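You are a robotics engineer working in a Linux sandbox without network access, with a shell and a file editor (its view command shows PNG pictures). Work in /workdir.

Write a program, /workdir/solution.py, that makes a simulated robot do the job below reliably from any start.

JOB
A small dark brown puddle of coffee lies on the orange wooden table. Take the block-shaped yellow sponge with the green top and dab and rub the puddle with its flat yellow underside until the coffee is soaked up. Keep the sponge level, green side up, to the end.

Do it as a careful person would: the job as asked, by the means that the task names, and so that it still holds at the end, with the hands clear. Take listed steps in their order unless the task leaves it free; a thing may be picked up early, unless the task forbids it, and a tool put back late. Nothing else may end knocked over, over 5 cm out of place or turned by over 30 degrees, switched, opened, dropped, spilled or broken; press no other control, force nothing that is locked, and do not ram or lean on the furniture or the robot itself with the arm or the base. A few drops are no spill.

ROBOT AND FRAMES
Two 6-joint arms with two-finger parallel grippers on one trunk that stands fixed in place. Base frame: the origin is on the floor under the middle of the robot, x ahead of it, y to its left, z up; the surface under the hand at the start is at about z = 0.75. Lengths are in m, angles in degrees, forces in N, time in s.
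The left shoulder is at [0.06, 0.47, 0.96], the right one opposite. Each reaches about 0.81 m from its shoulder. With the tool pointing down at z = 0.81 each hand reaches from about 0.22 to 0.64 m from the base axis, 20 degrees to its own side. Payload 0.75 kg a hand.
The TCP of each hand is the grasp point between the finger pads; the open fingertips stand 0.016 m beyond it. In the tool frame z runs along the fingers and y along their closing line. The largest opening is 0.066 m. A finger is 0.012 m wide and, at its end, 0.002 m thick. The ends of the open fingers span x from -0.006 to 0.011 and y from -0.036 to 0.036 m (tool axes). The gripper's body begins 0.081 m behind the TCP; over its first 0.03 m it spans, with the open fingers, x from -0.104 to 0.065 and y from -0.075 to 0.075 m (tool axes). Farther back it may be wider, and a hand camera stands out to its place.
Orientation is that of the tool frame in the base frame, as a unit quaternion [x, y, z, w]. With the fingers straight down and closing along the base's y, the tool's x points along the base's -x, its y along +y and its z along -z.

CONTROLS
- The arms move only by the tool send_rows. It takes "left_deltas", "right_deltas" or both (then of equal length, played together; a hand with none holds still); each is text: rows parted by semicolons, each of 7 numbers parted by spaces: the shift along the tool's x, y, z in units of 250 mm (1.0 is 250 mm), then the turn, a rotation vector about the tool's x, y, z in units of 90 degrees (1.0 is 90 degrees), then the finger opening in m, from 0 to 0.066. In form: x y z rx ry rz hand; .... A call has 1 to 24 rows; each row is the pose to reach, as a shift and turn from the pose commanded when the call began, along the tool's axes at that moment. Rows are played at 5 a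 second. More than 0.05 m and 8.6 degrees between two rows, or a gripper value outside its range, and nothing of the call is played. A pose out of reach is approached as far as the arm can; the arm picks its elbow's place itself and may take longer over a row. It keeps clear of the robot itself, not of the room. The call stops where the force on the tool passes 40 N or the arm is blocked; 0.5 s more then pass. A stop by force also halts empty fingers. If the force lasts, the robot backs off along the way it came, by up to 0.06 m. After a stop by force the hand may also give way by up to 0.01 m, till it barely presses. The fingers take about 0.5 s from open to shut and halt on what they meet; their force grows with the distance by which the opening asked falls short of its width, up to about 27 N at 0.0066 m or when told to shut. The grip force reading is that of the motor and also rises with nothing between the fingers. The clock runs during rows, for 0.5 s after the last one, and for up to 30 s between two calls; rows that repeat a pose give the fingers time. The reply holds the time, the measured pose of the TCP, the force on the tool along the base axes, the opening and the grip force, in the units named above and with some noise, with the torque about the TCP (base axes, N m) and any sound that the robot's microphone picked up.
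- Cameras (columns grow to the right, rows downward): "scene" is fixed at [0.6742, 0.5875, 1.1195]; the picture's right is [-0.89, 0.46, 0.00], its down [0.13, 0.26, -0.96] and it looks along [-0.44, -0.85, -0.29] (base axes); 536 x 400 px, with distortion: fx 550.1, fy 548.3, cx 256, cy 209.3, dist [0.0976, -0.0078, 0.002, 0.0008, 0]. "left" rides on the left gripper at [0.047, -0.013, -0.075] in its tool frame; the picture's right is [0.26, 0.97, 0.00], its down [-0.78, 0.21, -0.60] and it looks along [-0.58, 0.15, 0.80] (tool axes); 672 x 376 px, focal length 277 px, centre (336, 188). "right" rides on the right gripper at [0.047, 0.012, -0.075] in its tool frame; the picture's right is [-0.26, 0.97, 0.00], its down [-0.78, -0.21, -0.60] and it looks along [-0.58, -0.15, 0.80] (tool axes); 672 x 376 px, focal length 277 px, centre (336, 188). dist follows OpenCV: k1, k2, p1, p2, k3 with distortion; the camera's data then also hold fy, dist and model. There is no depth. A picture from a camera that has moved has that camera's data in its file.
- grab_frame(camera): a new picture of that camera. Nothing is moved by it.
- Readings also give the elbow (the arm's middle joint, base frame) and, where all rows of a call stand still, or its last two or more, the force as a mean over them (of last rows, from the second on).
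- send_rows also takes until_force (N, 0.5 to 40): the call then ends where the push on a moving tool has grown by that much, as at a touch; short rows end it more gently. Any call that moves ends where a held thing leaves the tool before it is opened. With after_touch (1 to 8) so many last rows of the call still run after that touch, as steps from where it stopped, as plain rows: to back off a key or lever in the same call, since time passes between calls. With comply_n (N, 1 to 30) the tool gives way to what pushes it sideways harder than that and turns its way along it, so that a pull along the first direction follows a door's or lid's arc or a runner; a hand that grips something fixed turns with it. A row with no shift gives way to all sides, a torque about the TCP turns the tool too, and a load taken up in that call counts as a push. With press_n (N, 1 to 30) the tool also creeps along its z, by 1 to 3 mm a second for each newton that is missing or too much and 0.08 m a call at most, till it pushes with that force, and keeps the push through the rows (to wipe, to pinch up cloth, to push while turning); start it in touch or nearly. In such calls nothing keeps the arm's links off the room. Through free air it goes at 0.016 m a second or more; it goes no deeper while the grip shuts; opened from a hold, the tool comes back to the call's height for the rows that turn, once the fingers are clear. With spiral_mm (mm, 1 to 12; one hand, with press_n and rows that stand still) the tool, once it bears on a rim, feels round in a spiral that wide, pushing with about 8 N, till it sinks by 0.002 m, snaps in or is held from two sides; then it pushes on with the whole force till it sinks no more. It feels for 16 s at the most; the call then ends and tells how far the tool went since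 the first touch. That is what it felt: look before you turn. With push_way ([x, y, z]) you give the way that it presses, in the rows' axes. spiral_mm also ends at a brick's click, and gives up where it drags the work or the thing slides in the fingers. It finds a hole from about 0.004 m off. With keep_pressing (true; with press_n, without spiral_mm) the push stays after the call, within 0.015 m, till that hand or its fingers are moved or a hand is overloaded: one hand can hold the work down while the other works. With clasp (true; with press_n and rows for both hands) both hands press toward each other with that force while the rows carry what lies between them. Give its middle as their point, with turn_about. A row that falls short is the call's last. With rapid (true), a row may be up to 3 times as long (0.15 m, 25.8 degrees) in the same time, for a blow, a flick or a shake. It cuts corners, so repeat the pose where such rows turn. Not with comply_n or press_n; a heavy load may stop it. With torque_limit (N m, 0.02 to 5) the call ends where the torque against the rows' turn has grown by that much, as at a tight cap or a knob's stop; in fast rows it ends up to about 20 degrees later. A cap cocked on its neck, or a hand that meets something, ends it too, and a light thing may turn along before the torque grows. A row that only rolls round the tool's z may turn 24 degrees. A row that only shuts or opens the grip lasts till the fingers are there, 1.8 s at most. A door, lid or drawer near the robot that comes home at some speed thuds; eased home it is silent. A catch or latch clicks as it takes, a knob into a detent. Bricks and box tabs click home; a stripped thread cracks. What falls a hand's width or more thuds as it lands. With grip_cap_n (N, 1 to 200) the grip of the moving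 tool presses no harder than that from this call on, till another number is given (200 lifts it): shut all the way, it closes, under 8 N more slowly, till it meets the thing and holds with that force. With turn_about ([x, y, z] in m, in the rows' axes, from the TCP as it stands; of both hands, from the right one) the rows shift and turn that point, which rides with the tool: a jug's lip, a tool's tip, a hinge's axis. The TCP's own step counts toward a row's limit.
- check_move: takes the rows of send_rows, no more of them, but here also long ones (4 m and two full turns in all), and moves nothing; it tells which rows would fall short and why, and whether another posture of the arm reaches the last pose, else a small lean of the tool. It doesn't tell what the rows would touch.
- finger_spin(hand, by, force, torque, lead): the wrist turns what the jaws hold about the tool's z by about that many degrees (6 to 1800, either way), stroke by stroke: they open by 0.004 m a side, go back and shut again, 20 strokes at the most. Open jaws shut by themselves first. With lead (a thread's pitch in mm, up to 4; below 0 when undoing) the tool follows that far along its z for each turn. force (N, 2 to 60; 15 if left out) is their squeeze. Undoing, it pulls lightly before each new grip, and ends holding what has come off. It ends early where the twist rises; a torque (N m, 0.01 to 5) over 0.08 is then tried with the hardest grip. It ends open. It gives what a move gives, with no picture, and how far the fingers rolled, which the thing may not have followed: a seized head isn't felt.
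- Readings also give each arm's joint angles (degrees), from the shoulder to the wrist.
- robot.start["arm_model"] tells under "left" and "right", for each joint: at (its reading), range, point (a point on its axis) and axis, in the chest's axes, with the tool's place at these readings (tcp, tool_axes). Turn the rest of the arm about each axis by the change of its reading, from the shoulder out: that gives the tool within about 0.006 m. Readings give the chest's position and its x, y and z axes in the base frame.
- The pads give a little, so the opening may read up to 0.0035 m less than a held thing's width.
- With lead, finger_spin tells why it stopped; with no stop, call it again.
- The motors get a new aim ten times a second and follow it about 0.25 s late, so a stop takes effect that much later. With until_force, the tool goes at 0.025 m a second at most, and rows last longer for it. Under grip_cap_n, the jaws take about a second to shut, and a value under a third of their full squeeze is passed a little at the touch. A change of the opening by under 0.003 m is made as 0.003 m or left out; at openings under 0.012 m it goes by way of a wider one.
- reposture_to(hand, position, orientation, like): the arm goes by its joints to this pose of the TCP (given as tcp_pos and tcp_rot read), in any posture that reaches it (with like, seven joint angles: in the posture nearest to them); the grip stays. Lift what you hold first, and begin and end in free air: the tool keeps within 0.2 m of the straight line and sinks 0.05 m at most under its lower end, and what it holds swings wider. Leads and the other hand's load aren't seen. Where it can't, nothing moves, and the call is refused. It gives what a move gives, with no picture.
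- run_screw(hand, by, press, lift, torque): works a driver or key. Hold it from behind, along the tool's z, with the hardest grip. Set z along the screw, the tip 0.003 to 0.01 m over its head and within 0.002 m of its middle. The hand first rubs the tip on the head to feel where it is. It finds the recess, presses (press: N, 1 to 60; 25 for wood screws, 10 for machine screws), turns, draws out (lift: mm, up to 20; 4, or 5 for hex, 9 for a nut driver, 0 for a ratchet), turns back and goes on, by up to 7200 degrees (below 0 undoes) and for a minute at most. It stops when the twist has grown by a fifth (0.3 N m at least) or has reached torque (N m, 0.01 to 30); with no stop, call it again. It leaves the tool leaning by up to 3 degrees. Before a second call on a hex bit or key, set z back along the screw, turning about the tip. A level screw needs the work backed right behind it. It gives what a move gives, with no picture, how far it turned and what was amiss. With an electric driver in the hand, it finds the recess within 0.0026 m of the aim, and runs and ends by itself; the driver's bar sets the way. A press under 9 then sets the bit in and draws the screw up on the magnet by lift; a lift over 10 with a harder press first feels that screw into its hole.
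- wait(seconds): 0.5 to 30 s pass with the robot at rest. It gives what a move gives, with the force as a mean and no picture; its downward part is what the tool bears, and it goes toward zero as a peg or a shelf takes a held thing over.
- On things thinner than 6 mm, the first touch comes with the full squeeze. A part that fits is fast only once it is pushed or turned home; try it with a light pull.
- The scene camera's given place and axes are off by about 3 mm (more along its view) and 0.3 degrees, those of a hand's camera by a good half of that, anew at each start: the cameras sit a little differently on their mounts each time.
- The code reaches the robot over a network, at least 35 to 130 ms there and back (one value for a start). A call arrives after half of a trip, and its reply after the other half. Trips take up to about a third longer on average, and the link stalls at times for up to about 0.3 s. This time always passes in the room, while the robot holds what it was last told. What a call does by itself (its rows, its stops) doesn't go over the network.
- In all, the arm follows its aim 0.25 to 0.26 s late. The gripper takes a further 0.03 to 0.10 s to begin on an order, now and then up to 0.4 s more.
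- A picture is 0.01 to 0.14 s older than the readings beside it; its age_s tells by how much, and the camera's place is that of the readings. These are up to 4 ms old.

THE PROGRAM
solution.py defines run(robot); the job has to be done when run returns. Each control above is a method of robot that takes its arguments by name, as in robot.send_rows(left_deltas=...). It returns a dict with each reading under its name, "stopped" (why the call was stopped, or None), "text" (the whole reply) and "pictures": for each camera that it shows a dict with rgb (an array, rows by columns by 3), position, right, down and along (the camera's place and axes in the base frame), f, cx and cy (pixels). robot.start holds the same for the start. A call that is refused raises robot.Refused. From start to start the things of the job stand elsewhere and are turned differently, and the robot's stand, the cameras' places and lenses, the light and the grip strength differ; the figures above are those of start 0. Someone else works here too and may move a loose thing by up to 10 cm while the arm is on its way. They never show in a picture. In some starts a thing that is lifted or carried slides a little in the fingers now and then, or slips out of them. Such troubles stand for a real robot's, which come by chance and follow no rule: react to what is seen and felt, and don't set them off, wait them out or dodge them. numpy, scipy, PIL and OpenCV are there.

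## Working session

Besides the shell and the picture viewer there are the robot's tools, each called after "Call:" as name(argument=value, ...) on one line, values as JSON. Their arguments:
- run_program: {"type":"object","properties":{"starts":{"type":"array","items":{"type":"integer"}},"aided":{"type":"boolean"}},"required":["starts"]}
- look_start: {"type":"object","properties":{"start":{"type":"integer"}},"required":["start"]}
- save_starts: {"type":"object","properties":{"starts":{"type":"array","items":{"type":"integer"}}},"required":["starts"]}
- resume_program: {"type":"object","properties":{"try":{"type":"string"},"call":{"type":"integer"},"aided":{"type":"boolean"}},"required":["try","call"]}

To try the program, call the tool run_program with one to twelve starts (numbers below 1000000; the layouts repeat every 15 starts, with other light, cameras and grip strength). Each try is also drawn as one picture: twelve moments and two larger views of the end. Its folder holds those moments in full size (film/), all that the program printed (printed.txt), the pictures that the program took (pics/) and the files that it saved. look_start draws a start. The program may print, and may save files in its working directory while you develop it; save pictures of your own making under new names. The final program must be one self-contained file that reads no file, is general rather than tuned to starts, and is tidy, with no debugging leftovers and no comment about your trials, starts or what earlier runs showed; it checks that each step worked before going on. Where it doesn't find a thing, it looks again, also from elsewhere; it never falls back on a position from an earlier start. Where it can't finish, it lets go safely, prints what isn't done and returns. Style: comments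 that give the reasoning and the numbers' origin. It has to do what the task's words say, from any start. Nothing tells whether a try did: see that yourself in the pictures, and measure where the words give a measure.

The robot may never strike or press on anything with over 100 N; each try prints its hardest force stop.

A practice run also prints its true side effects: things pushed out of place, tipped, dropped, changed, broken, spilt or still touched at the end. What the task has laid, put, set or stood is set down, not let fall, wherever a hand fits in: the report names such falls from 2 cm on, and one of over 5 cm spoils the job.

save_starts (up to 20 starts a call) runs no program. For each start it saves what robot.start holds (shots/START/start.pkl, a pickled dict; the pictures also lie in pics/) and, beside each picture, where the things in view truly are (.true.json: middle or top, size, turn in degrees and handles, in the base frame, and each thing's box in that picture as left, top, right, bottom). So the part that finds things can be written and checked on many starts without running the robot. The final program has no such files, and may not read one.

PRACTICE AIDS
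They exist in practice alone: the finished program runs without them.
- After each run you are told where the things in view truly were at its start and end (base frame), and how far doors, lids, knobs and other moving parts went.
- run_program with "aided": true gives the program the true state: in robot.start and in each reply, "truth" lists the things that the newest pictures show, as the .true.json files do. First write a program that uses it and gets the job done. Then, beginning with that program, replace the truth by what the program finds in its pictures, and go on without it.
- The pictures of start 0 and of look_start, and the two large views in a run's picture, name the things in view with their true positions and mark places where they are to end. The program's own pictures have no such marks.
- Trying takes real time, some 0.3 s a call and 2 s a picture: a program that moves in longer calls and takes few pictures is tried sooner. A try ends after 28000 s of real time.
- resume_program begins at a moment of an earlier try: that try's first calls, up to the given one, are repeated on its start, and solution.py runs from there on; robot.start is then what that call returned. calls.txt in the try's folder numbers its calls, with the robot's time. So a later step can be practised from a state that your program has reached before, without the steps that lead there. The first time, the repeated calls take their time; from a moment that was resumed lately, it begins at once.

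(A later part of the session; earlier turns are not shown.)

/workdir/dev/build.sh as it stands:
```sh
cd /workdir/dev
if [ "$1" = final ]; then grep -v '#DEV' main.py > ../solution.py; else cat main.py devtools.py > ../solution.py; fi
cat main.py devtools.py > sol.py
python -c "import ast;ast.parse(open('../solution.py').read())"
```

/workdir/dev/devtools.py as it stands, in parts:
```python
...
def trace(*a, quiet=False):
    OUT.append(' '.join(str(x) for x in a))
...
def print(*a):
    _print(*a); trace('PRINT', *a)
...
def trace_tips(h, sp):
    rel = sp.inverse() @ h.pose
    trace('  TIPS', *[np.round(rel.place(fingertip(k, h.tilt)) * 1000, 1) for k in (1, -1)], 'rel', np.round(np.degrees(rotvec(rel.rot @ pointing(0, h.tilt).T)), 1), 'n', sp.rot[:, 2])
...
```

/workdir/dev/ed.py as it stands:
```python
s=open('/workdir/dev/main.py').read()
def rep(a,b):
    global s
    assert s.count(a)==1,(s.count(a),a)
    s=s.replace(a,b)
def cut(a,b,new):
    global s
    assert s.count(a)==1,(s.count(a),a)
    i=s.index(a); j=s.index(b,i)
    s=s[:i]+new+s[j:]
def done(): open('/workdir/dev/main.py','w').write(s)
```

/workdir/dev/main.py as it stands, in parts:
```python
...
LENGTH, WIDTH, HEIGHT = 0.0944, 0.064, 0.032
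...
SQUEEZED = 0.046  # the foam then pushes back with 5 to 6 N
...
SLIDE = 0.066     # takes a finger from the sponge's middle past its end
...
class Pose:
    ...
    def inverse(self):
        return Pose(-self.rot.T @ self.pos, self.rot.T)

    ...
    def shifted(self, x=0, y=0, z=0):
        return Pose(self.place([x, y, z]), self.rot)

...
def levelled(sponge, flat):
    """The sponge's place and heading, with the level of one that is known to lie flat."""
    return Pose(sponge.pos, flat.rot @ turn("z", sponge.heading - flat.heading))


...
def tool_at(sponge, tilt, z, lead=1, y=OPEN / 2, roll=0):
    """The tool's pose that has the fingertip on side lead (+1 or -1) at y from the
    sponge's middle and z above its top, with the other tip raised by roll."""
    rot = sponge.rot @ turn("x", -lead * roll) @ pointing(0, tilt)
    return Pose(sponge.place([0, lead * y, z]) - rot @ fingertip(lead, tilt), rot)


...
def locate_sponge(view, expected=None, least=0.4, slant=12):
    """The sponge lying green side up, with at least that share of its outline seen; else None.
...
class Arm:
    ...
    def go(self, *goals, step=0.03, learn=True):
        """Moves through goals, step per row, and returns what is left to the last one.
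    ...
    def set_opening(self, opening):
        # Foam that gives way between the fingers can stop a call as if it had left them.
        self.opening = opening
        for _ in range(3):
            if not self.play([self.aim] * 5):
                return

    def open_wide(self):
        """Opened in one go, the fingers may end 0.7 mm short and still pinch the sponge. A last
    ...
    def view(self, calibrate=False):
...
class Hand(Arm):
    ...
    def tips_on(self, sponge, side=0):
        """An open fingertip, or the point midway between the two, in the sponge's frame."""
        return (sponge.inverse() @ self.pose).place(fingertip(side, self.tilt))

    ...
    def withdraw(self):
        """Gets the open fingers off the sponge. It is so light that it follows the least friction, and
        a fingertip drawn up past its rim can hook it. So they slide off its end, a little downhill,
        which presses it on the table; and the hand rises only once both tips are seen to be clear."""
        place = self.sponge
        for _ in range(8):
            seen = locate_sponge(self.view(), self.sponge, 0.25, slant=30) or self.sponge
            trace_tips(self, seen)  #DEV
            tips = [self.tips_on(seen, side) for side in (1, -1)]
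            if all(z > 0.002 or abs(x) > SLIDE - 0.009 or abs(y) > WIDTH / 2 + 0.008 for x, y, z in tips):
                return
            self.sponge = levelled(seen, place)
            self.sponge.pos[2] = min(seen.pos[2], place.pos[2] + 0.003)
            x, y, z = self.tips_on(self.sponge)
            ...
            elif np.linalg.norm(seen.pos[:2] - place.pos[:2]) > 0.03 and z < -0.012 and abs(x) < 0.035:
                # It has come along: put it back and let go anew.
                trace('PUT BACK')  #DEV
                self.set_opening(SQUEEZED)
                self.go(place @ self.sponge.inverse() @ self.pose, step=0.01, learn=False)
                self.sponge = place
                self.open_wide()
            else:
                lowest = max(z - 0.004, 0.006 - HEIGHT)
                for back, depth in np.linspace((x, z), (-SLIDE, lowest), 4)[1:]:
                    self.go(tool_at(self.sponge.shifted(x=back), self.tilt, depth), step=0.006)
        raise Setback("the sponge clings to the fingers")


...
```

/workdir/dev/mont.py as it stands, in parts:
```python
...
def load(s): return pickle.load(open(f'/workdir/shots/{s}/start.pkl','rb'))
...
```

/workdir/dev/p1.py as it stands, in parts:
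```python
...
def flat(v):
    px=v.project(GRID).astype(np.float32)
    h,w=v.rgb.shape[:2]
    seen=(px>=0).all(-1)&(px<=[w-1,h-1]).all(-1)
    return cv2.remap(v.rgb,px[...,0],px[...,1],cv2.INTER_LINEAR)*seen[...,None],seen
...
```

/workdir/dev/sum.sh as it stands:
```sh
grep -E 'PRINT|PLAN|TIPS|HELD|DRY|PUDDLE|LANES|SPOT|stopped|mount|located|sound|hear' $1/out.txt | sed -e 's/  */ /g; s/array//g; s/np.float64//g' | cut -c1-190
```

Call:
run_program(starts=[5,6,2,9])

```text
start 5: the program ran to its end; ended at 272 s after 240 calls; force stops 0; side effects: none; picture: runs/014_start5/film.png
truly, at the start (base frame, m): sponge middle [0.323, -0.173, 0.766]; cleaning dish middle [0.39, -0.38, 0.763], turned 180.0 degrees; pliers middle [0.422, -0.53, 0.758], turned -100.0 degrees; toothbrush middle [0.33, -0.53, 0.758], turned -85.0 degrees; third head strap link middle [0.72, 0.06, 0.762], turned to -0.0 degrees (shut -60.0, open 60.0); front left bare motor middle [0.713, -0.292, 0.771], turned to 0.0 degrees (shut 0.0, open 360.0); second head strap link middle [0.733, 0.031, 0.762], turned to -0.0 degrees (shut -60.0, open 60.0); fourth head strap link middle [0.741, 0.086, 0.762], turned to -0.0 degrees (shut -60.0, open 60.0); spiral cable wrap middle [0.758, 0.048, 0.756], turned 112.0 degrees; first head strap link middle [0.759, 0.016, 0.762], turned to -0.0 degrees (shut -60.0, open 60.0); fifth head strap link middle [0.776, 0.093, 0.762], turned to -0.0 degrees (shut -60.0, open 60.0); lock nut middle [0.7, -0.568, 0.757], turned 180.0 degrees; sixth head strap link middle [0.808, 0.088, 0.762], turned to -0.0 degrees (shut -60.0, open 60.0); anticlockwise spare propeller middle [0.75, -0.526, 0.758], turned -90.0 degrees; bare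 quadcopter middle [0.765, -0.188, 0.78], turned -162.0 degrees
truly, at the end (base frame, m): sponge middle [0.389, -0.103, 0.766]; cleaning dish middle [0.39, -0.38, 0.763], turned 180.0 degrees; front right bare motor middle [0.662, -0.134, 0.771], turned to -0.0 degrees (shut 0.0, open 360.0); front left bare motor middle [0.713, -0.292, 0.771], turned to 0.0 degrees (shut 0.0, open 360.0); pliers middle [0.422, -0.53, 0.758], turned -100.0 degrees; toothbrush middle [0.33, -0.53, 0.758], turned -85.0 degrees; bare quadcopter middle [0.765, -0.188, 0.78], turned -162.0 degrees; second head strap link middle [0.733, 0.031, 0.762], turned to -0.0 degrees (shut -60.0, open 60.0); third head strap link middle [0.72, 0.06, 0.762], turned to -0.0 degrees (shut -60.0, open 60.0); first head strap link middle [0.759, 0.016, 0.762], turned to -0.0 degrees (shut -60.0, open 60.0); rear right bare motor middle [0.804, -0.088, 0.771], turned to -0.0 degrees (shut 0.0, open 360.0); spiral cable wrap middle [0.758, 0.048, 0.756], turned 112.0 degrees
truly, parts that move: third head strap link turns from -60 (shut) to 60 (open) degrees: -0 at the start, -0 to -0 on the way, -0 at the end; front left bare motor turns from 0 (shut) to 360 (open) degrees: 0 at the start, 0 to 0 on the way, 0 at the end; second head strap link turns from -60 (shut) to 60 (open) degrees: -0 at the start, -0 to -0 on the way, -0 at the end; fourth head strap link turns from -60 (shut) to 60 (open) degrees: -0 at the start, -0 to -0 on the way, -0 at the end; first head strap link turns from -60 (shut) to 60 (open) degrees: -0 at the start, -0 to -0 on the way, -0 at the end; fifth head strap link turns from -60 (shut) to 60 (open) degrees: -0 at the start, -0 to -0 on the way, -0 at the end; sixth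 head strap link turns from -60 (shut) to 60 (open) degrees: -0 at the start, -0 to -0 on the way, -0 at the end; front right bare motor turns from 0 (shut) to 360 (open) degrees: -0 at the start, -0 to -0 on the way, -0 at the end

start 6: the program ran to its end; ended at 266 s after 234 calls; force stops 0; side effects: none; picture: runs/014_start6/film.png
truly, at the start (base frame, m): sponge middle [0.526, -0.25, 0.766]; cleaning dish middle [0.39, -0.38, 0.763], turned 180.0 degrees; pliers middle [0.422, -0.53, 0.758], turned -100.0 degrees; toothbrush middle [0.33, -0.53, 0.758], turned -85.0 degrees; front left bare motor middle [0.713, -0.292, 0.771], turned to 0.0 degrees (shut 0.0, open 360.0); front right bare motor middle [0.662, -0.134, 0.771], turned to -0.0 degrees (shut 0.0, open 360.0); bare quadcopter middle [0.765, -0.188, 0.78], turned -162.0 degrees; anticlockwise spare propeller middle [0.75, -0.526, 0.758], turned -90.0 degrees; alcohol bottle middle [0.49, -0.75, 0.824], turned 150.0 degrees
truly, at the end (base frame, m): sponge middle [0.39, -0.129, 0.766]; cleaning dish middle [0.39, -0.38, 0.763], turned 180.0 degrees; front right bare motor middle [0.662, -0.134, 0.771], turned to -0.0 degrees (shut 0.0, open 360.0); front left bare motor middle [0.713, -0.292, 0.771], turned to 0.0 degrees (shut 0.0, open 360.0); pliers middle [0.422, -0.53, 0.758], turned -100.0 degrees; toothbrush middle [0.33, -0.53, 0.758], turned -85.0 degrees; bare quadcopter middle [0.765, -0.188, 0.78], turned -162.0 degrees; second head strap link middle [0.733, 0.031, 0.762], turned to -0.0 degrees (shut -60.0, open 60.0); third head strap link middle [0.72, 0.06, 0.762], turned to -0.0 degrees (shut -60.0, open 60.0); rear right bare motor middle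 [0.804, -0.088, 0.771], turned to -0.0 degrees (shut 0.0, open 360.0); spiral cable wrap middle [0.758, 0.048, 0.756], turned 112.0 degrees; fourth head strap link middle [0.741, 0.086, 0.762], turned to -0.0 degrees (shut -60.0, open 60.0)
truly, parts that move: front left bare motor turns from 0 (shut) to 360 (open) degrees: 0 at the start, 0 to 0 on the way, 0 at the end; front right bare motor turns from 0 (shut) to 360 (open) degrees: -0 at the start, -0 to -0 on the way, -0 at the end; third head strap link turns from -60 (shut) to 60 (open) degrees: -0 at the start, -0 to -0 on the way, -0 at the end; fourth head strap link turns from -60 (shut) to 60 (open) degrees: -0 at the start, -0 to -0 on the way, -0 at the end; second head strap link turns from -60 (shut) to 60 (open) degrees: -0 at the start, -0 to -0 on the way, -0 at the end; fifth head strap link turns from -60 (shut) to 60 (open) degrees: -0 at the start, -0 to -0 on the way, -0 at the end; first head strap link turns from -60 (shut) to 60 (open) degrees: -0 at the start, -0 to -0 on the way, -0 at the end; sixth head strap link turns from -60 (shut) to 60 (open) degrees: -0 at the start, -0 to -0 on the way, -0 at the end

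start 2: the program ran to its end; ended at 255 s after 225 calls; force stops 0; side effects: none; picture: runs/014_start2/film.png
truly, at the start (base frame, m): sponge middle [0.394, -0.216, 0.766]; cleaning dish middle [0.34, -0.38, 0.763], turned -180.0 degrees; front right bare motor middle [0.612, -0.134, 0.771], turned to -0.0 degrees (shut 0.0, open 360.0); front left bare motor middle [0.663, -0.292, 0.771], turned to 0.0 degrees (shut 0.0, open 360.0); pliers middle [0.372, -0.53, 0.758], turned -100.0 degrees; bare quadcopter middle [0.716, -0.188, 0.78], turned -162.0 degrees; toothbrush middle [0.28, -0.53, 0.758], turned -85.0 degrees; third head strap link middle [0.67, 0.061, 0.762], turned to -0.0 degrees (shut -60.0, open 60.0); second head strap link middle [0.683, 0.032, 0.762], turned to -0.0 degrees (shut -60.0, open 60.0); fourth head strap link middle [0.691, 0.087, 0.762], turned to -0.0 degrees (shut -60.0, open 60.0); spiral cable wrap middle [0.708, 0.048, 0.756], turned 112.0 degrees; rear right bare motor middle [0.754, -0.087, 0.771], turned to -0.0 degrees (shut 0.0, open 360.0); first head strap link middle [0.709, 0.016, 0.762], turned to -0.0 degrees (shut -60.0, open 60.0)
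truly, at the end (base frame, m): sponge middle [0.357, -0.147, 0.766]; cleaning dish middle [0.34, -0.38, 0.763], turned -180.0 degrees; front right bare motor middle [0.612, -0.134, 0.771], turned to -0.0 degrees (shut 0.0, open 360.0); pliers middle [0.372, -0.53, 0.758], turned -100.0 degrees; toothbrush middle [0.28, -0.53, 0.758], turned -85.0 degrees; front left bare motor middle [0.663, -0.292, 0.771], turned to 0.0 degrees (shut 0.0, open 360.0); bare quadcopter middle [0.716, -0.188, 0.78], turned -162.0 degrees; third head strap link middle [0.67, 0.061, 0.762], turned to -0.0 degrees (shut -60.0, open 60.0); rear right bare motor middle [0.754, -0.087, 0.771], turned to -0.0 degrees (shut 0.0, open 360.0); first head strap link middle [0.709, 0.016, 0.762], turned to -0.0 degrees (shut -60.0, open 60.0)
truly, parts that move: front right bare motor turns from 0 (shut) to 360 (open) degrees: -0 at the start, -0 to -0 on the way, -0 at the end; front left bare motor turns from 0 (shut) to 360 (open) degrees: 0 at the start, 0 to 0 on the way, 0 at the end; third head strap link turns from -60 (shut) to 60 (open) degrees: -0 at the start, -0 to -0 on the way, -0 at the end; second head strap link turns from -60 (shut) to 60 (open) degrees: -0 at the start, -0 to -0 on the way, -0 at the end; fourth head strap link turns from -60 (shut) to 60 (open) degrees: -0 at the start, -0 to -0 on the way, -0 at the end; rear right bare motor turns from 0 (shut) to 360 (open) degrees: -0 at the start, -0 to -0 on the way, -0 at the end; first head strap link turns from -60 (shut) to 60 (open) degrees: -0 at the start, -0 to -0 on the way, -0 at the end; fifth head strap link turns from -60 (shut) to 60 (open) degrees: -0 at the start, -0 to -0 on the way, -0 at the end

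start 9: the program ran to its end; ended at 256 s after 232 calls; force stops 0; side effects: none; picture: runs/014_start9/film.png
truly, at the start (base frame, m): sponge middle [0.335, -0.162, 0.766]; cleaning dish middle [0.34, -0.38, 0.763], turned -180.0 degrees; pliers middle [0.372, -0.53, 0.758], turned -100.0 degrees; front left bare motor middle [0.663, -0.292, 0.771], turned to 0.0 degrees (shut 0.0, open 360.0); toothbrush middle [0.28, -0.53, 0.758], turned -85.0 degrees; front right bare motor middle [0.612, -0.134, 0.771], turned to -0.0 degrees (shut 0.0, open 360.0); third head strap link middle [0.67, 0.061, 0.762], turned to -0.0 degrees (shut -60.0, open 60.0); bare quadcopter middle [0.716, -0.188, 0.78], turned -162.0 degrees; second head strap link middle [0.683, 0.032, 0.762], turned to -0.0 degrees (shut -60.0, open 60.0); fourth head strap link middle [0.691, 0.087, 0.762], turned to -0.0 degrees (shut -60.0, open 60.0); anticlockwise spare propeller middle [0.7, -0.526, 0.758], turned -90.0 degrees; first head strap link middle [0.709, 0.016, 0.762], turned to -0.0 degrees (shut -60.0, open 60.0); spiral cable wrap middle [0.708, 0.048, 0.756], turned 112.0 degrees; fifth head strap link middle [0.726, 0.093, 0.762], turned to -0.0 degrees (shut -60.0, open 60.0); propeller tray middle [0.7, -0.58, 0.765], turned -180.0 degrees; rear left bare motor middle [0.806, -0.246, 0.771], turned to 0.0 degrees (shut 0.0, open 360.0)
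truly, at the end (base frame, m): sponge middle [0.389, -0.137, 0.766]; cleaning dish middle [0.34, -0.38, 0.763], turned -180.0 degrees; front right bare motor middle [0.612, -0.134, 0.771], turned to -0.0 degrees (shut 0.0, open 360.0); front left bare motor middle [0.663, -0.292, 0.771], turned to 0.0 degrees (shut 0.0, open 360.0); bare quadcopter middle [0.716, -0.188, 0.78], turned -162.0 degrees; pliers middle [0.372, -0.53, 0.758], turned -100.0 degrees; toothbrush middle [0.28, -0.53, 0.758], turned -85.0 degrees; second head strap link middle [0.683, 0.032, 0.762], turned to -0.0 degrees (shut -60.0, open 60.0); rear right bare motor middle [0.754, -0.087, 0.771], turned to -0.0 degrees (shut 0.0, open 360.0); third head strap link middle [0.67, 0.061, 0.762], turned to -0.0 degrees (shut -60.0, open 60.0); first head strap link middle [0.709, 0.016, 0.762], turned to -0.0 degrees (shut -60.0, open 60.0); spiral cable wrap middle [0.708, 0.048, 0.756], turned 112.0 degrees; fourth head strap link middle [0.691, 0.087, 0.762], turned to -0.0 degrees (shut -60.0, open 60.0); rear left bare motor middle [0.806, -0.246, 0.771], turned to 0.0 degrees (shut 0.0, open 360.0); fifth head strap link middle [0.726, 0.093, 0.762], turned to -0.0 degrees (shut -60.0, open 60.0); anticlockwise spare propeller middle [0.7, -0.526, 0.758], turned -90.0 degrees
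truly, parts that move: front left bare motor turns from 0 (shut) to 360 (open) degrees: 0 at the start, 0 to 0 on the way, 0 at the end; front right bare motor turns from 0 (shut) to 360 (open) degrees: -0 at the start, -0 to -0 on the way, -0 at the end; third head strap link turns from -60 (shut) to 60 (open) degrees: -0 at the start, -0 to -0 on the way, -0 at the end; second head strap link turns from -60 (shut) to 60 (open) degrees: -0 at the start, -0 to -0 on the way, -0 at the end; fourth head strap link turns from -60 (shut) to 60 (open) degrees: -0 at the start, -0 to -0 on the way, -0 at the end; first head strap link turns from -60 (shut) to 60 (open) degrees: -0 at the start, -0 to -0 on the way, -0 at the end; fifth head strap link turns from -60 (shut) to 60 (open) degrees: -0 at the start, -0 to -0 on the way, -0 at the end; rear left bare motor turns from 0 (shut) to 360 (open) degrees: 0 at the start, 0 to 0 on the way, 0 at the end
```

```bash
cd /workdir; for s in 5 6 2 9; do echo "== $s"; grep -E 'CYCLE|PRINT|PUT' runs/014_start$s/out.txt | cut -c1-170; done
```

```text
== 5
CYCLE 0 w ['0.0456', '0.0609', '0.066'] looks 2 drag [ 1. -4.]
CYCLE 1 w ['0.0447', '0.045', '0.0612', '0.066'] looks 2 drag [6. 0.]
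CYCLE 2 w ['0.045', '0.0615', '0.066'] looks 2 drag [7. 3.]
CYCLE 3 w ['0.0459', '0.0612', '0.066'] looks 2 drag [3. 0.]
PUT BACK
CYCLE 4 w ['0.0456', '0.0609', '0.066', '0.0456', '0.0609', '0.066'] looks 5 drag [10. -1.]
CYCLE 5 w ['0.0456', '0.0609', '0.066'] looks 2 drag [ 8. -0.]
CYCLE 6 w ['0.0456', '0.0609', '0.066'] looks 2 drag [3. 1.]
== 6
CYCLE 0 w ['0.0475', '0.0611', '0.066'] looks 2 drag [ 7. -5.]
CYCLE 1 w ['0.0475', '0.0597', '0.0657', '0.0611', '0.066'] looks 2 drag [ 8. -3.]
CYCLE 2 w ['0.0475', '0.0611', '0.066'] looks 2 drag [ 7. -4.]
CYCLE 3 w ['0.0475', '0.0611', '0.066'] looks 2 drag [8. 2.]
CYCLE 4 w ['0.0475', '0.0611', '0.066'] looks 2 drag [12. -2.]
CYCLE 5 w ['0.0475', '0.0591', '0.066'] looks 2 drag [ 4. -3.]
CYCLE 6 w ['0.0475', '0.0611', '0.066'] looks 3 drag [  5. -10.]
== 2
CYCLE 0 w ['0.0476', '0.0609', '0.0661'] looks 2 drag [ 5. -3.]
CYCLE 1 w ['0.0476', '0.0609', '0.0661'] looks 2 drag [ 4. -5.]
CYCLE 2 w ['0.0476', '0.0609', '0.0661'] looks 2 drag [ 4. -7.]
CYCLE 3 w ['0.0476', '0.0609', '0.0661'] looks 2 drag [ 4. -7.]
CYCLE 4 w ['0.0476', '0.0609', '0.0658', '0.0612', '0.0661'] looks 2 drag [ 4. -7.]
CYCLE 5 w ['0.0476', '0.0609', '0.0661'] looks 2 drag [ 6. -7.]
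CYCLE 6 w ['0.0476', '0.0609', '0.0661'] looks 2 drag [ 3. -5.]
== 9
CYCLE 0 w ['0.0456', '0.0459', '0.0612', '0.066'] looks 2 drag [1. 2.]
CYCLE 1 w ['0.0459', '0.0612', '0.066'] looks 2 drag [-2.  2.]
CYCLE 2 w ['0.0456', '0.0612', '0.066'] looks 2 drag [-2. -0.]
CYCLE 3 w ['0.0473', '0.0609', '0.066'] looks 2 drag [-0. -2.]
CYCLE 4 w ['0.0459', '0.0612', '0.066'] looks 2 drag [-1. -0.]
CYCLE 5 w ['0.0459', '0.0612', '0.066'] looks 2 drag [-3. -3.]
CYCLE 6 w ['0.0459', '0.0612', '0.066'] looks 2 drag [ 2. -2.]
```

```bash
cd /workdir; grep -v 'fit\|cand\|mount' runs/014_start5/out.txt | sed -e 's/  */ /g; s/array//g; s/np.float64//g' | awk '/CYCLE 3/{p=1} /CYCLE 4/{p=0} p' | tail -62 | grep -v located | cut -c1-130; cd dev; python - <<'E'
import re,glob,numpy as np
for f in sorted(glob.glob('../runs/014_*/out.txt')):
    L=[l for l in open(f) if 'TIPS' in l or 'CYCLE' in l]
    for i,l in enumerate(L):
        if 'CYCLE' in l:
            n=int(re.search(r'looks (\d+)',l).group(1)); n-= n==5
            print(f[8:18],l.split()[1],'|',' | '.join(re.sub(' +',' ',x.strip()[5:].split(' n [')[0]) for x in L[i-n:i][:2]))
E
```

```text
 TIPS [-0.7 33.4 3.2] [ -1. -30.8 18.3] rel [-13.3 1.6 -0.5] n [-0.038 -0.026 0.999]
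R t=163.7 p=[ 0.384 -0.091 0.805] F=[11.5, 14.3, -6.7] w=0.066 g=0.2 q=[54, 36, 0, 89, -17, 49, -14] 
 miss [ 0.962 1.038 -1.214] [ 0.136 -0.258 0.017]
R t=164.7 p=[ 0.385 -0.089 0.799] F=[-3.8, -6.3, 4.9] w=0.066 g=0.1 q=[55, 37, 0, 89, -18, 48, -12] 
 miss [ 0.489 -1.207 -0.808] [-0.141 0.434 0.153]
R t=166.2 p=[ 0.393 -0.091 0.798] F=[-10.1, -11.7, 4.0] w=0.066 g=0.1 q=[54, 37, 0, 88, -17, 48, -14] 
 miss [ 1.011 -0.965 0.281] [ 0.122 -0.01 -0.312]
R t=167.2 p=[ 0.399 -0.093 0.796] F=[-5.4, -5.6, 3.7] w=0.066 g=0.1 q=[51, 38, 0, 85, -11, 51, -21] 
 miss [-0.921 0.378 -0.023] [-0.061 -0.164 -0.147]
R t=168.2 p=[ 0.401 -0.093 0.794] F=[-11.3, -12.7, 2.3] w=0.066 g=0.1 q=[50, 40, 0, 82, -6, 53, -26] 
 miss [-0.217 -0.043 -0.552] [-0.026 0.007 -0.177]
R t=169.2 p=[ 0.405 -0.094 0.792] F=[-11.8, -11.9, 2.6] w=0.066 g=0.0 q=[48, 42, 0, 79, 0, 57, -31] 
 miss [-0.586 0.175 -0.491] [-0.202 -0.285 -0.289]
 TIPS [ 3.6 31.9 -8. ] [ 5.1 -34. -8.1] rel [ 0. -0.6 1.3] n [-0.031 -0.019 0.999]
R t=170.6 p=[ 0.406 -0.093 0.784] F=[1.6, 2.3, 5.0] w=0.066 g=0.0 q=[48, 42, 0, 79, 0, 56, -30] 
 miss [-0.839 -0.195 0.002] [-0.308 0.069 -0.359]
R t=171.8 p=[ 0.406 -0.095 0.779] F=[-6.6, -8.4, 5.2] w=0.066 g=0.1 q=[48, 43, 0, 79, -1, 55, -30] 
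 miss [-0.712 1.16 -0.592] [0.003 0.03 0.147]
 TIPS [ 2.7 32.6 -21. ] [ 4. -33.4 -21.2] rel [ 0.1 -0.6 1.1] n [-0.038 -0.015 0.999]
R t=173.6 p=[ 0.407 -0.094 0.779] F=[1.0, 2.5, 0.3] w=0.0456 g=5.2 q=[48, 43, 0, 79, -1, 55, -30] stopped in row 2 (right hand): t
R t=175.1 p=[ 0.407 -0.094 0.779] F=[0.9, 2.5, 0.9] w=0.0456 g=5.3 q=[48, 43, 0, 79, -1, 55, -30] 
R t=176.9 p=[ 0.407 -0.093 0.808] F=[-0.4, 1.3, -7.6] w=0.0456 g=4.4 q=[48, 41, 0, 78, 0, 60, -30] 
 miss [ 0.1 -1.3 1.4] [ 0.198 -0.429 -0.002]
R t=178.1 p=[ 0.398 -0.114 0.808] F=[13.0, 14.2, -6.0] w=0.0456 g=5.3 q=[47, 37, 0, 85, 0, 56, -37] 
 miss [-1.727 1.04 1.372] [ 0.166 -0.279 0.156]
R t=179.9 p=[ 0.396 -0.117 0.785] F=[-0.9, -1.3, 5.3] w=0.0456 g=5.0 q=[47, 38, 0, 87, -1, 52, -37] 
 miss [2.621 3.413 0.372] [0.104 0.128 0.011]
R t=181.2 p=[ 0.4 -0.112 0.781] F=[-11.1, -12.2, 4.6] w=0.0456 g=5.1 q=[47, 40, 0, 85, -1, 52, -37] 
 miss [-1.879 -2.187 -3.028] [-0.373 0.313 0.081]
R t=183.0 p=[ 0.4 -0.111 0.781] F=[-5.4, -5.4, 4.0] w=0.0609 g=1.9 q=[47, 40, 0, 85, -1, 52, -37] 
R t=184.6 p=[ 0.401 -0.11 0.781] F=[-5.9, -5.8, 4.4] w=0.066 g=0.1 q=[47, 40, 0, 85, -1, 52, -37] 
 TIPS [ 3.3 32.8 -19.1] [ 4.4 -33.2 -18.6] rel [-0.4 -1.3 0.9] n [-0.038 -0.015 0.999]
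R t=186.5 p=[ 0.397 -0.131 0.781] F=[12.4, 12.6, -7.4] w=0.066 g=0.1 q=[45, 37, 0, 90, 0, 50, -37] 
 miss [ 1.219 -1.689 -2.37 ] [-0.277 -0.043 -0.291]
R t=188.3 p=[ 0.396 -0.154 0.777] F=[11.4, 12.1, -6.9] w=0.066 g=0.0 q=[43, 35, 0, 95, 0, 47, -39] 
 miss [-0.784 -1.884 -0.497] [-0.353 0.04 -0.215]
R t=190.0 p=[ 0.392 -0.18 0.776] F=[12.3, 12.1, -7.1] w=0.066 g=0.0 q=[41, 33, 0, 100, -1, 44, -41] 
 miss [-0.188 1.121 -0.824] [-0.028 0.177 0.202]
 TIPS [-12.6 32.8 -24.1] [ -9.3 -33.2 -24. ] rel [-0. -1.1 2.8] n [-0.038 -0.006 0.999]
PUT BACK
R t=191.9 p=[ 0.393 -0.18 0.776] F=[5.4, 4.9, -7.3] w=0.0456 g=5.6 q=[41, 33, 0, 100, -1, 44, -41] 
R t=193.9 p=[ 0.4 -0.126 0.775] F=[-7.2, -8.9, 4.2] w=0.0456 g=5.6 q=[46, 39, 0, 88, -1, 50, -38] 
 miss [-1.869 -0.024 0.527] [0.346 0.022 0.555]
R t=195.7 p=[ 0.399 -0.126 0.775] F=[-9.4, -11.1, 3.9] w=0.0609 g=1.2 q=[46, 39, 0, 88, -1, 50, -38] 
R t=197.4 p=[ 0.399 -0.125 0.774] F=[-7.8, -8.3, 2.4] w=0.066 g=0.0 q=[46, 39, 0, 88, -1, 50, -39] 
 TIPS [-11.4 33.2 -25.2] [ -8.8 -32.7 -25. ] rel [-0.2 -0.6 2.2] n [-0.038 -0.01 0.999]
R t=199.1 p=[ 0.397 -0.142 0.772] F=[11.6, 12.6, -7.6] w=0.066 g=0.1 q=[44, 38, 0, 92, -1, 48, -38] 
 miss [ 0.108 -1.392 1.941] [ 0.03 -0.075 0.238]
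R t=200.7 p=[ 0.395 -0.162 0.774] F=[11.5, 11.9, -8.0] w=0.066 g=0.0 q=[43, 35, 0, 96, -1, 46, -40] 
 miss [-0.117 -0.247 -1.354] [ 0.106 -0.161 0.239]
R t=202.3 p=[ 0.394 -0.18 0.773] F=[11.5, 11.8, -7.6] w=0.066 g=0.1 q=[41, 33, 0, 100, 0, 44, -42] 
 miss [-0.543 -0.603 -0.848] [-0.043 0.013 0.076]
 TIPS [-62.1 33.1 -27.4] [-61.7 -32.9 -27.4] rel [ 0. -0.9 0.4] n [-0.036 -0.01 0.999]
R t=204.6 p=[ 0.394 -0.181 0.863] F=[1.6, 0.5, -8.0] w=0.066 g=0.1 q=[41, 23, 0, 97, -1, 57, -42] 
 miss [-0.7 1.6 -3.1] [0.086 0.076 0.003]
014_start2 0 | [ 0.2 32.5 -22.1] [ 2.2 -33.4 -21.1] rel [-0.8 -1.3 1.7] | [-63.9 33. -24.1] [-65.1 -32.9 -22.8] rel [-1.1 -0.4 -1.1]
014_start2 1 | [ 0.6 32.6 -23.6] [ 1. -33.4 -22.9] rel [-0.6 -0.8 0.4] | [-62.4 33.4 -23.1] [-64.4 -32.6 -21.8] rel [-1.1 -0.2 -1.7]
014_start2 2 | [ -0.9 32.1 -22.2] [ -0.1 -33.9 -21.2] rel [-0.9 -1. 0.7] | [-61.7 32. -23.7] [-62.3 -34. -22.2] rel [-1.3 -0.8 -0.6]
014_start2 3 | [ 0.9 32.3 -22.7] [ 2.7 -33.7 -21.4] rel [-1.1 -1.2 1.6] | [-61.5 31.8 -24. ] [-62.2 -34.2 -22.6] rel [-1.2 -0.7 -0.6]
014_start2 4 | [ 0.5 32.5 -22.2] [ 2.2 -33.5 -21.1] rel [-0.9 -1. 1.5] | [-62.5 34.1 -23. ] [-66. -31.8 -22.1] rel [-0.8 -0.7 -3.1]
014_start2 5 | [ -1.6 32.4 -22.3] [ -1.5 -33.6 -21.1] rel [-1. -0.3 0.1] | [-62. 33. -24.1] [-62.9 -33. -22.6] rel [-1.3 -0.1 -0.7]
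014_start2 6 | [ -0.7 32.5 -22.7] [ -0.2 -33.5 -21.8] rel [-0.8 -1.2 0.5] | [-64.4 30.9 -24.6] [-64.9 -35.1 -23.3] rel [-1.1 -1. -0.3]
014_start5 0 | [ 4.3 33.5 -20.9] [ 3.8 -32.5 -22.2] rel [ 1.1 0.3 -0.4] | [-62.2 34. -25.1] [-61.4 -32. -26. ] rel [0.8 1. 0.7]
014_start5 1 | [ 1.4 32.3 -21.3] [ 1.4 -33.7 -21.4] rel [ 0.1 -1.3 0. ] | [-62.1 31.2 -28.2] [-60. -34.8 -28. ] rel [-0.1 -1.2 1.8]
014_start5 2 | [ 0.8 33.2 -24.9] [ 4.2 -32.7 -24.2] rel [-0.5 -0.6 3. ] | [-62.3 33.3 -26.5] [-62.5 -32.7 -25.8] rel [-0.6 -0.9 -0.2]
014_start5 3 | [ 1.7 33.3 -22.8] [ 2.9 -32.7 -23. ] rel [ 0.2 -1.8 1. ] | [-62.8 29.5 -28.2] [-60.4 -36.4 -27.9] rel [-0.3 -1.5 2.1]
014_start5 4 | [ 3.3 32.8 -19.1] [ 4.4 -33.2 -18.6] rel [-0.4 -1.3 0.9] | [-12.6 32.8 -24.1] [ -9.3 -33.2 -24. ] rel [-0. -1.1 2.8]
014_start5 5 | [ 4.1 32.2 -23.2] [ 5.7 -33.8 -23.1] rel [-0. -0.5 1.4] | [-62.1 34. -28.3] [-61.7 -32. -28.1] rel [-0.2 -1. 0.4]
014_start5 6 | [ 4.4 32.2 -21.8] [ 5.7 -33.8 -22. ] rel [ 0.2 -1. 1.2] | [-58.3 33.5 -26.2] [-58.6 -32.5 -26.5] rel [ 0.3 -1.2 -0.3]
014_start6 0 | [ 0.4 32.8 -22.9] [ -0.7 -33.2 -23.5] rel [ 0.5 -1.4 -1. ] | [-60.5 34.9 -26.6] [-63.1 -31. -27.2] rel [ 0.6 -0.8 -2.3]
014_start6 1 | [ 5.8 33.6 -23.2] [ 6.4 -32.4 -22.9] rel [-0.2 -0.6 0.6] | [-59.5 32.8 -25.1] [-61.5 -33.1 -24.7] rel [-0.4 -1. -1.7]
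014_start6 2 | [ 5.5 32.5 -23.1] [ 7.2 -33.5 -22.4] rel [-0.6 -0.6 1.4] | [-62.6 30.7 -26.5] [-62.1 -35.3 -25.8] rel [-0.6 -1.3 0.4]
014_start6 3 | [ 1.5 32. -24.1] [ 2.3 -34. -23.2] rel [-0.8 -1.8 0.7] | [-61.5 35.6 -27.1] [-62.6 -30.4 -26.3] rel [-0.7 -0.9 -0.9]
014_start6 4 | [ 4.7 32.6 -22. ] [ 5.5 -33.4 -21.1] rel [-0.8 -0.7 0.7] | [-58.5 34.1 -25.9] [-59.3 -31.9 -25.1] rel [-0.8 -1.1 -0.7]
014_start6 5 | [ -0.3 31.9 -23.5] [ 1. -34.1 -22.9] rel [-0.5 -1. 1.1] | [-60. 33.6 -25.1] [-62.1 -32.3 -24.3] rel [-0.7 -0.9 -1.8]
014_start6 6 | [ 4.1 33.4 -25.1] [ 6.3 -32.6 -25. ] rel [-0.2 -0.8 1.9] | [-55.1 32.3 -26.4] [-55.6 -33.7 -26. ] rel [-0.4 -1.2 -0.4]
014_start9 0 | [ 2.2 33.1 -23.2] [ 5.2 -32.8 -21.6] rel [-1.4 0.1 2.6] | [-64.1 34.4 -26.2] [-61.9 -31.5 -25.5] rel [-0.7 0.3 1.9]
014_start9 1 | [ -4.1 32.9 -23.4] [ -1.5 -33.1 -23.7] rel [ 0.3 -0.7 2.3] | [-64.4 33.6 -24.2] [-63. -32.3 -23.9] rel [-0.3 -0.8 1.2]
014_start9 2 | [ 0.2 33. -24.7] [ 0.9 -33. -24. ] rel [-0.6 -0.4 0.6] | [-65.1 35.4 -24.6] [-64.8 -30.6 -24. ] rel [-0.5 0. 0.3]
014_start9 3 | [ -2.5 33.1 -23.3] [ 0. -32.8 -23.1] rel [-0.1 -0.2 2.2] | [-62.7 33.9 -27. ] [-61.7 -32.1 -27.2] rel [0.2 0.3 0.9]
014_start9 4 | [ -4. 33.3 -23.7] [ -3.5 -32.7 -24.8] rel [1. 0. 0.4] | [-65.2 32.4 -28. ] [-62.3 -33.6 -27.9] rel [-0.2 0.1 2.5]
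014_start9 5 | [ -1.9 33.1 -21.7] [ -1.5 -32.9 -22.3] rel [ 0.5 -0. 0.4] | [-64.4 32.7 -23.7] [-61.7 -33.3 -23.6] rel [-0.1 -0.9 2.4]
014_start9 6 | [ -3.9 32.4 -23.1] [ -3.6 -33.6 -22.8] rel [-0.3 -0.1 0.3] | [-62.5 30. -25.2] [-57.2 -35.8 -24.9] rel [-0.2 0.8 4.6]
```

```bash
cd /workdir/dev; python - <<'E'
from ed import *
import ed
cut('''        place = self.sponge
        for _ in range(8):''','''            else:
                lowest =''','''        flat, place = self.sponge, None
        for _ in range(8):
            seen = locate_sponge(self.view(), self.sponge, 0.25, slant=30) or self.sponge
            trace_tips(self, seen)  #DEV
            tips = [self.tips_on(seen, side) for side in (1, -1)]
            if all(z > 0.002 or abs(x) > SLIDE - 0.009 or abs(y) > WIDTH / 2 + 0.008 for x, y, z in tips):
                return
            # Should it hang in the fingers, aiming by its place on the table takes it down again.
            self.sponge = levelled(seen, flat)
            self.sponge.pos[2] = min(seen.pos[2], flat.pos[2] + 0.003)
            place = place or self.sponge
            x, y, z = self.tips_on(self.sponge)
            if abs(y) > 0.01:
                # Not astride: a finger rests on its top.
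                self.go(tool_at(self.sponge.shifted(x=x, y=y), self.tilt, 0.008), step=0.005)
            elif np.linalg.norm(seen.pos[:2] - place.pos[:2]) > 0.03:
                # It has come along: put it back and let go anew.
                trace('PUT BACK')  #DEV
                self.set_opening(SQUEEZED)
                self.go(place @ self.sponge.inverse() @ self.pose, step=0.01, learn=False)
                self.sponge = place
                self.open_wide()
''')
ed.done()
E
sh build.sh; cat > flag.py <<'E'
"""One line per try, with anything unusual."""
import sys,re,json,glob,numpy as np
for run in sys.argv[1:]:
    L=open(run+'/out.txt').read().split('\n'); s=run.rstrip('/').split('start')[-1]
    plans=[l for l in L if l.startswith('PLAN')]
    P=[(l.split()[1][0],np.array(re.search(r'\[(.*?)\]',l).group(1).split(),float)[:2]) for l in plans]
    moved=''
    for f in glob.glob(f'/workdir/shots/{s}/pics/000_*.true.json'):
        d=json.load(open(f)); d=d if isinstance(d,list) else d['things']
        for t in d:
            if t['name']=='sponge' and P: moved=f"off {np.linalg.norm(P[0][1]-t['centre'][:2])*1000:.0f}"
    F=[np.abs(json.loads(re.search(r'F=(\[.*?\])',l).group(1))) for l in L if ' F=[' in l]
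    t=[l for l in L if ' t=' in l][-1].split()[1]
    tilt=max([np.degrees(np.arccos(min(1,float(re.search(r' n \[(.*?)\]',l).group(1).split()[2])))) for l in L if 'TIPS' in l] or [0])
    print(s,t,moved,'plans',''.join(p[0] for p in P),'Fmax %.0f'%max(np.linalg.norm(f) for f in F),'slant %.0f'%tilt,'unseen',sum('located None' in l for l in L),'putback',sum('PUT BACK' in l for l in L),
          'lanes',[re.search(r'\] (\[.*?\])',l).group(1) for l in L if l.startswith('LANES')][-1:],[l[5:] for l in L if l.startswith('DRY')])
    for l in L:
        if l.startswith('PRINT') and 'is soaked up; the' not in l: print('     ',l[:200])
E
python flag.py ../runs/011_* ../runs/012_*
```

```text
0 t=169.6 off 6 plans rl Fmax 24 slant 3 unseen 0 putback 0 lanes ['[9, 9, 9]'] ['wet cells 0 seen 1.0']
4 t=156.4 off 5 plans rl Fmax 24 slant 3 unseen 0 putback 0 lanes ['[9, 9]'] ['wet cells 0 seen 1.0']
1 t=168.4 off 6 plans rl Fmax 25 slant 3 unseen 0 putback 0 lanes ['[9, 9, 9]'] ['wet cells 0 seen 1.0']
10 t=171.4 off 4 plans rl Fmax 24 slant 4 unseen 0 putback 0 lanes ['[9, 9, 9]'] ['wet cells 0 seen 1.0']
11 t=165.8 off 3 plans rll Fmax 24 slant 7 unseen 0 putback 0 lanes ['[9, 9]'] ['wet cells 0 seen 1.0']
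12 t=169.6 off 2 plans rl Fmax 26 slant 3 unseen 0 putback 0 lanes ['[9, 9, 9]'] ['wet cells 0 seen 1.0']
13 t=127.8 off 2 plans l Fmax 27 slant 4 unseen 0 putback 0 lanes ['[9, 9, 9]'] ['wet cells 0 seen 1.0']
2 t=173.6 off 3 plans rl Fmax 25 slant 4 unseen 0 putback 0 lanes ['[9, 9, 9]'] ['wet cells 0 seen 1.0']
3 t=160.3 off 6 plans rl Fmax 22 slant 5 unseen 0 putback 0 lanes ['[9, 9]'] ['wet cells 0 seen 1.0']
5 t=260.7 off 12 plans rrl Fmax 25 slant 11 unseen 10 putback 0 lanes ['[9, 9, 9]'] ['wet cells 0 seen 1.0']
6 t=164.4 off 1 plans rl Fmax 30 slant 7 unseen 0 putback 0 lanes ['[9, 9]'] ['wet cells 0 seen 1.0']
7 t=150.1 off 5 plans rl Fmax 22 slant 4 unseen 0 putback 0 lanes ['[9, 9]'] ['wet cells 0 seen 1.0']
8 t=146.4 off 5 plans rl Fmax 22 slant 3 unseen 0 putback 0 lanes ['[9, 9]'] ['wet cells 0 seen 1.0']
      PRINT Looking again: the sponge slipped out of the fingers
9 t=151.9 off 11 plans rl Fmax 25 slant 4 unseen 0 putback 0 lanes ['[9, 9]'] ['wet cells 0 seen 1.0']
```

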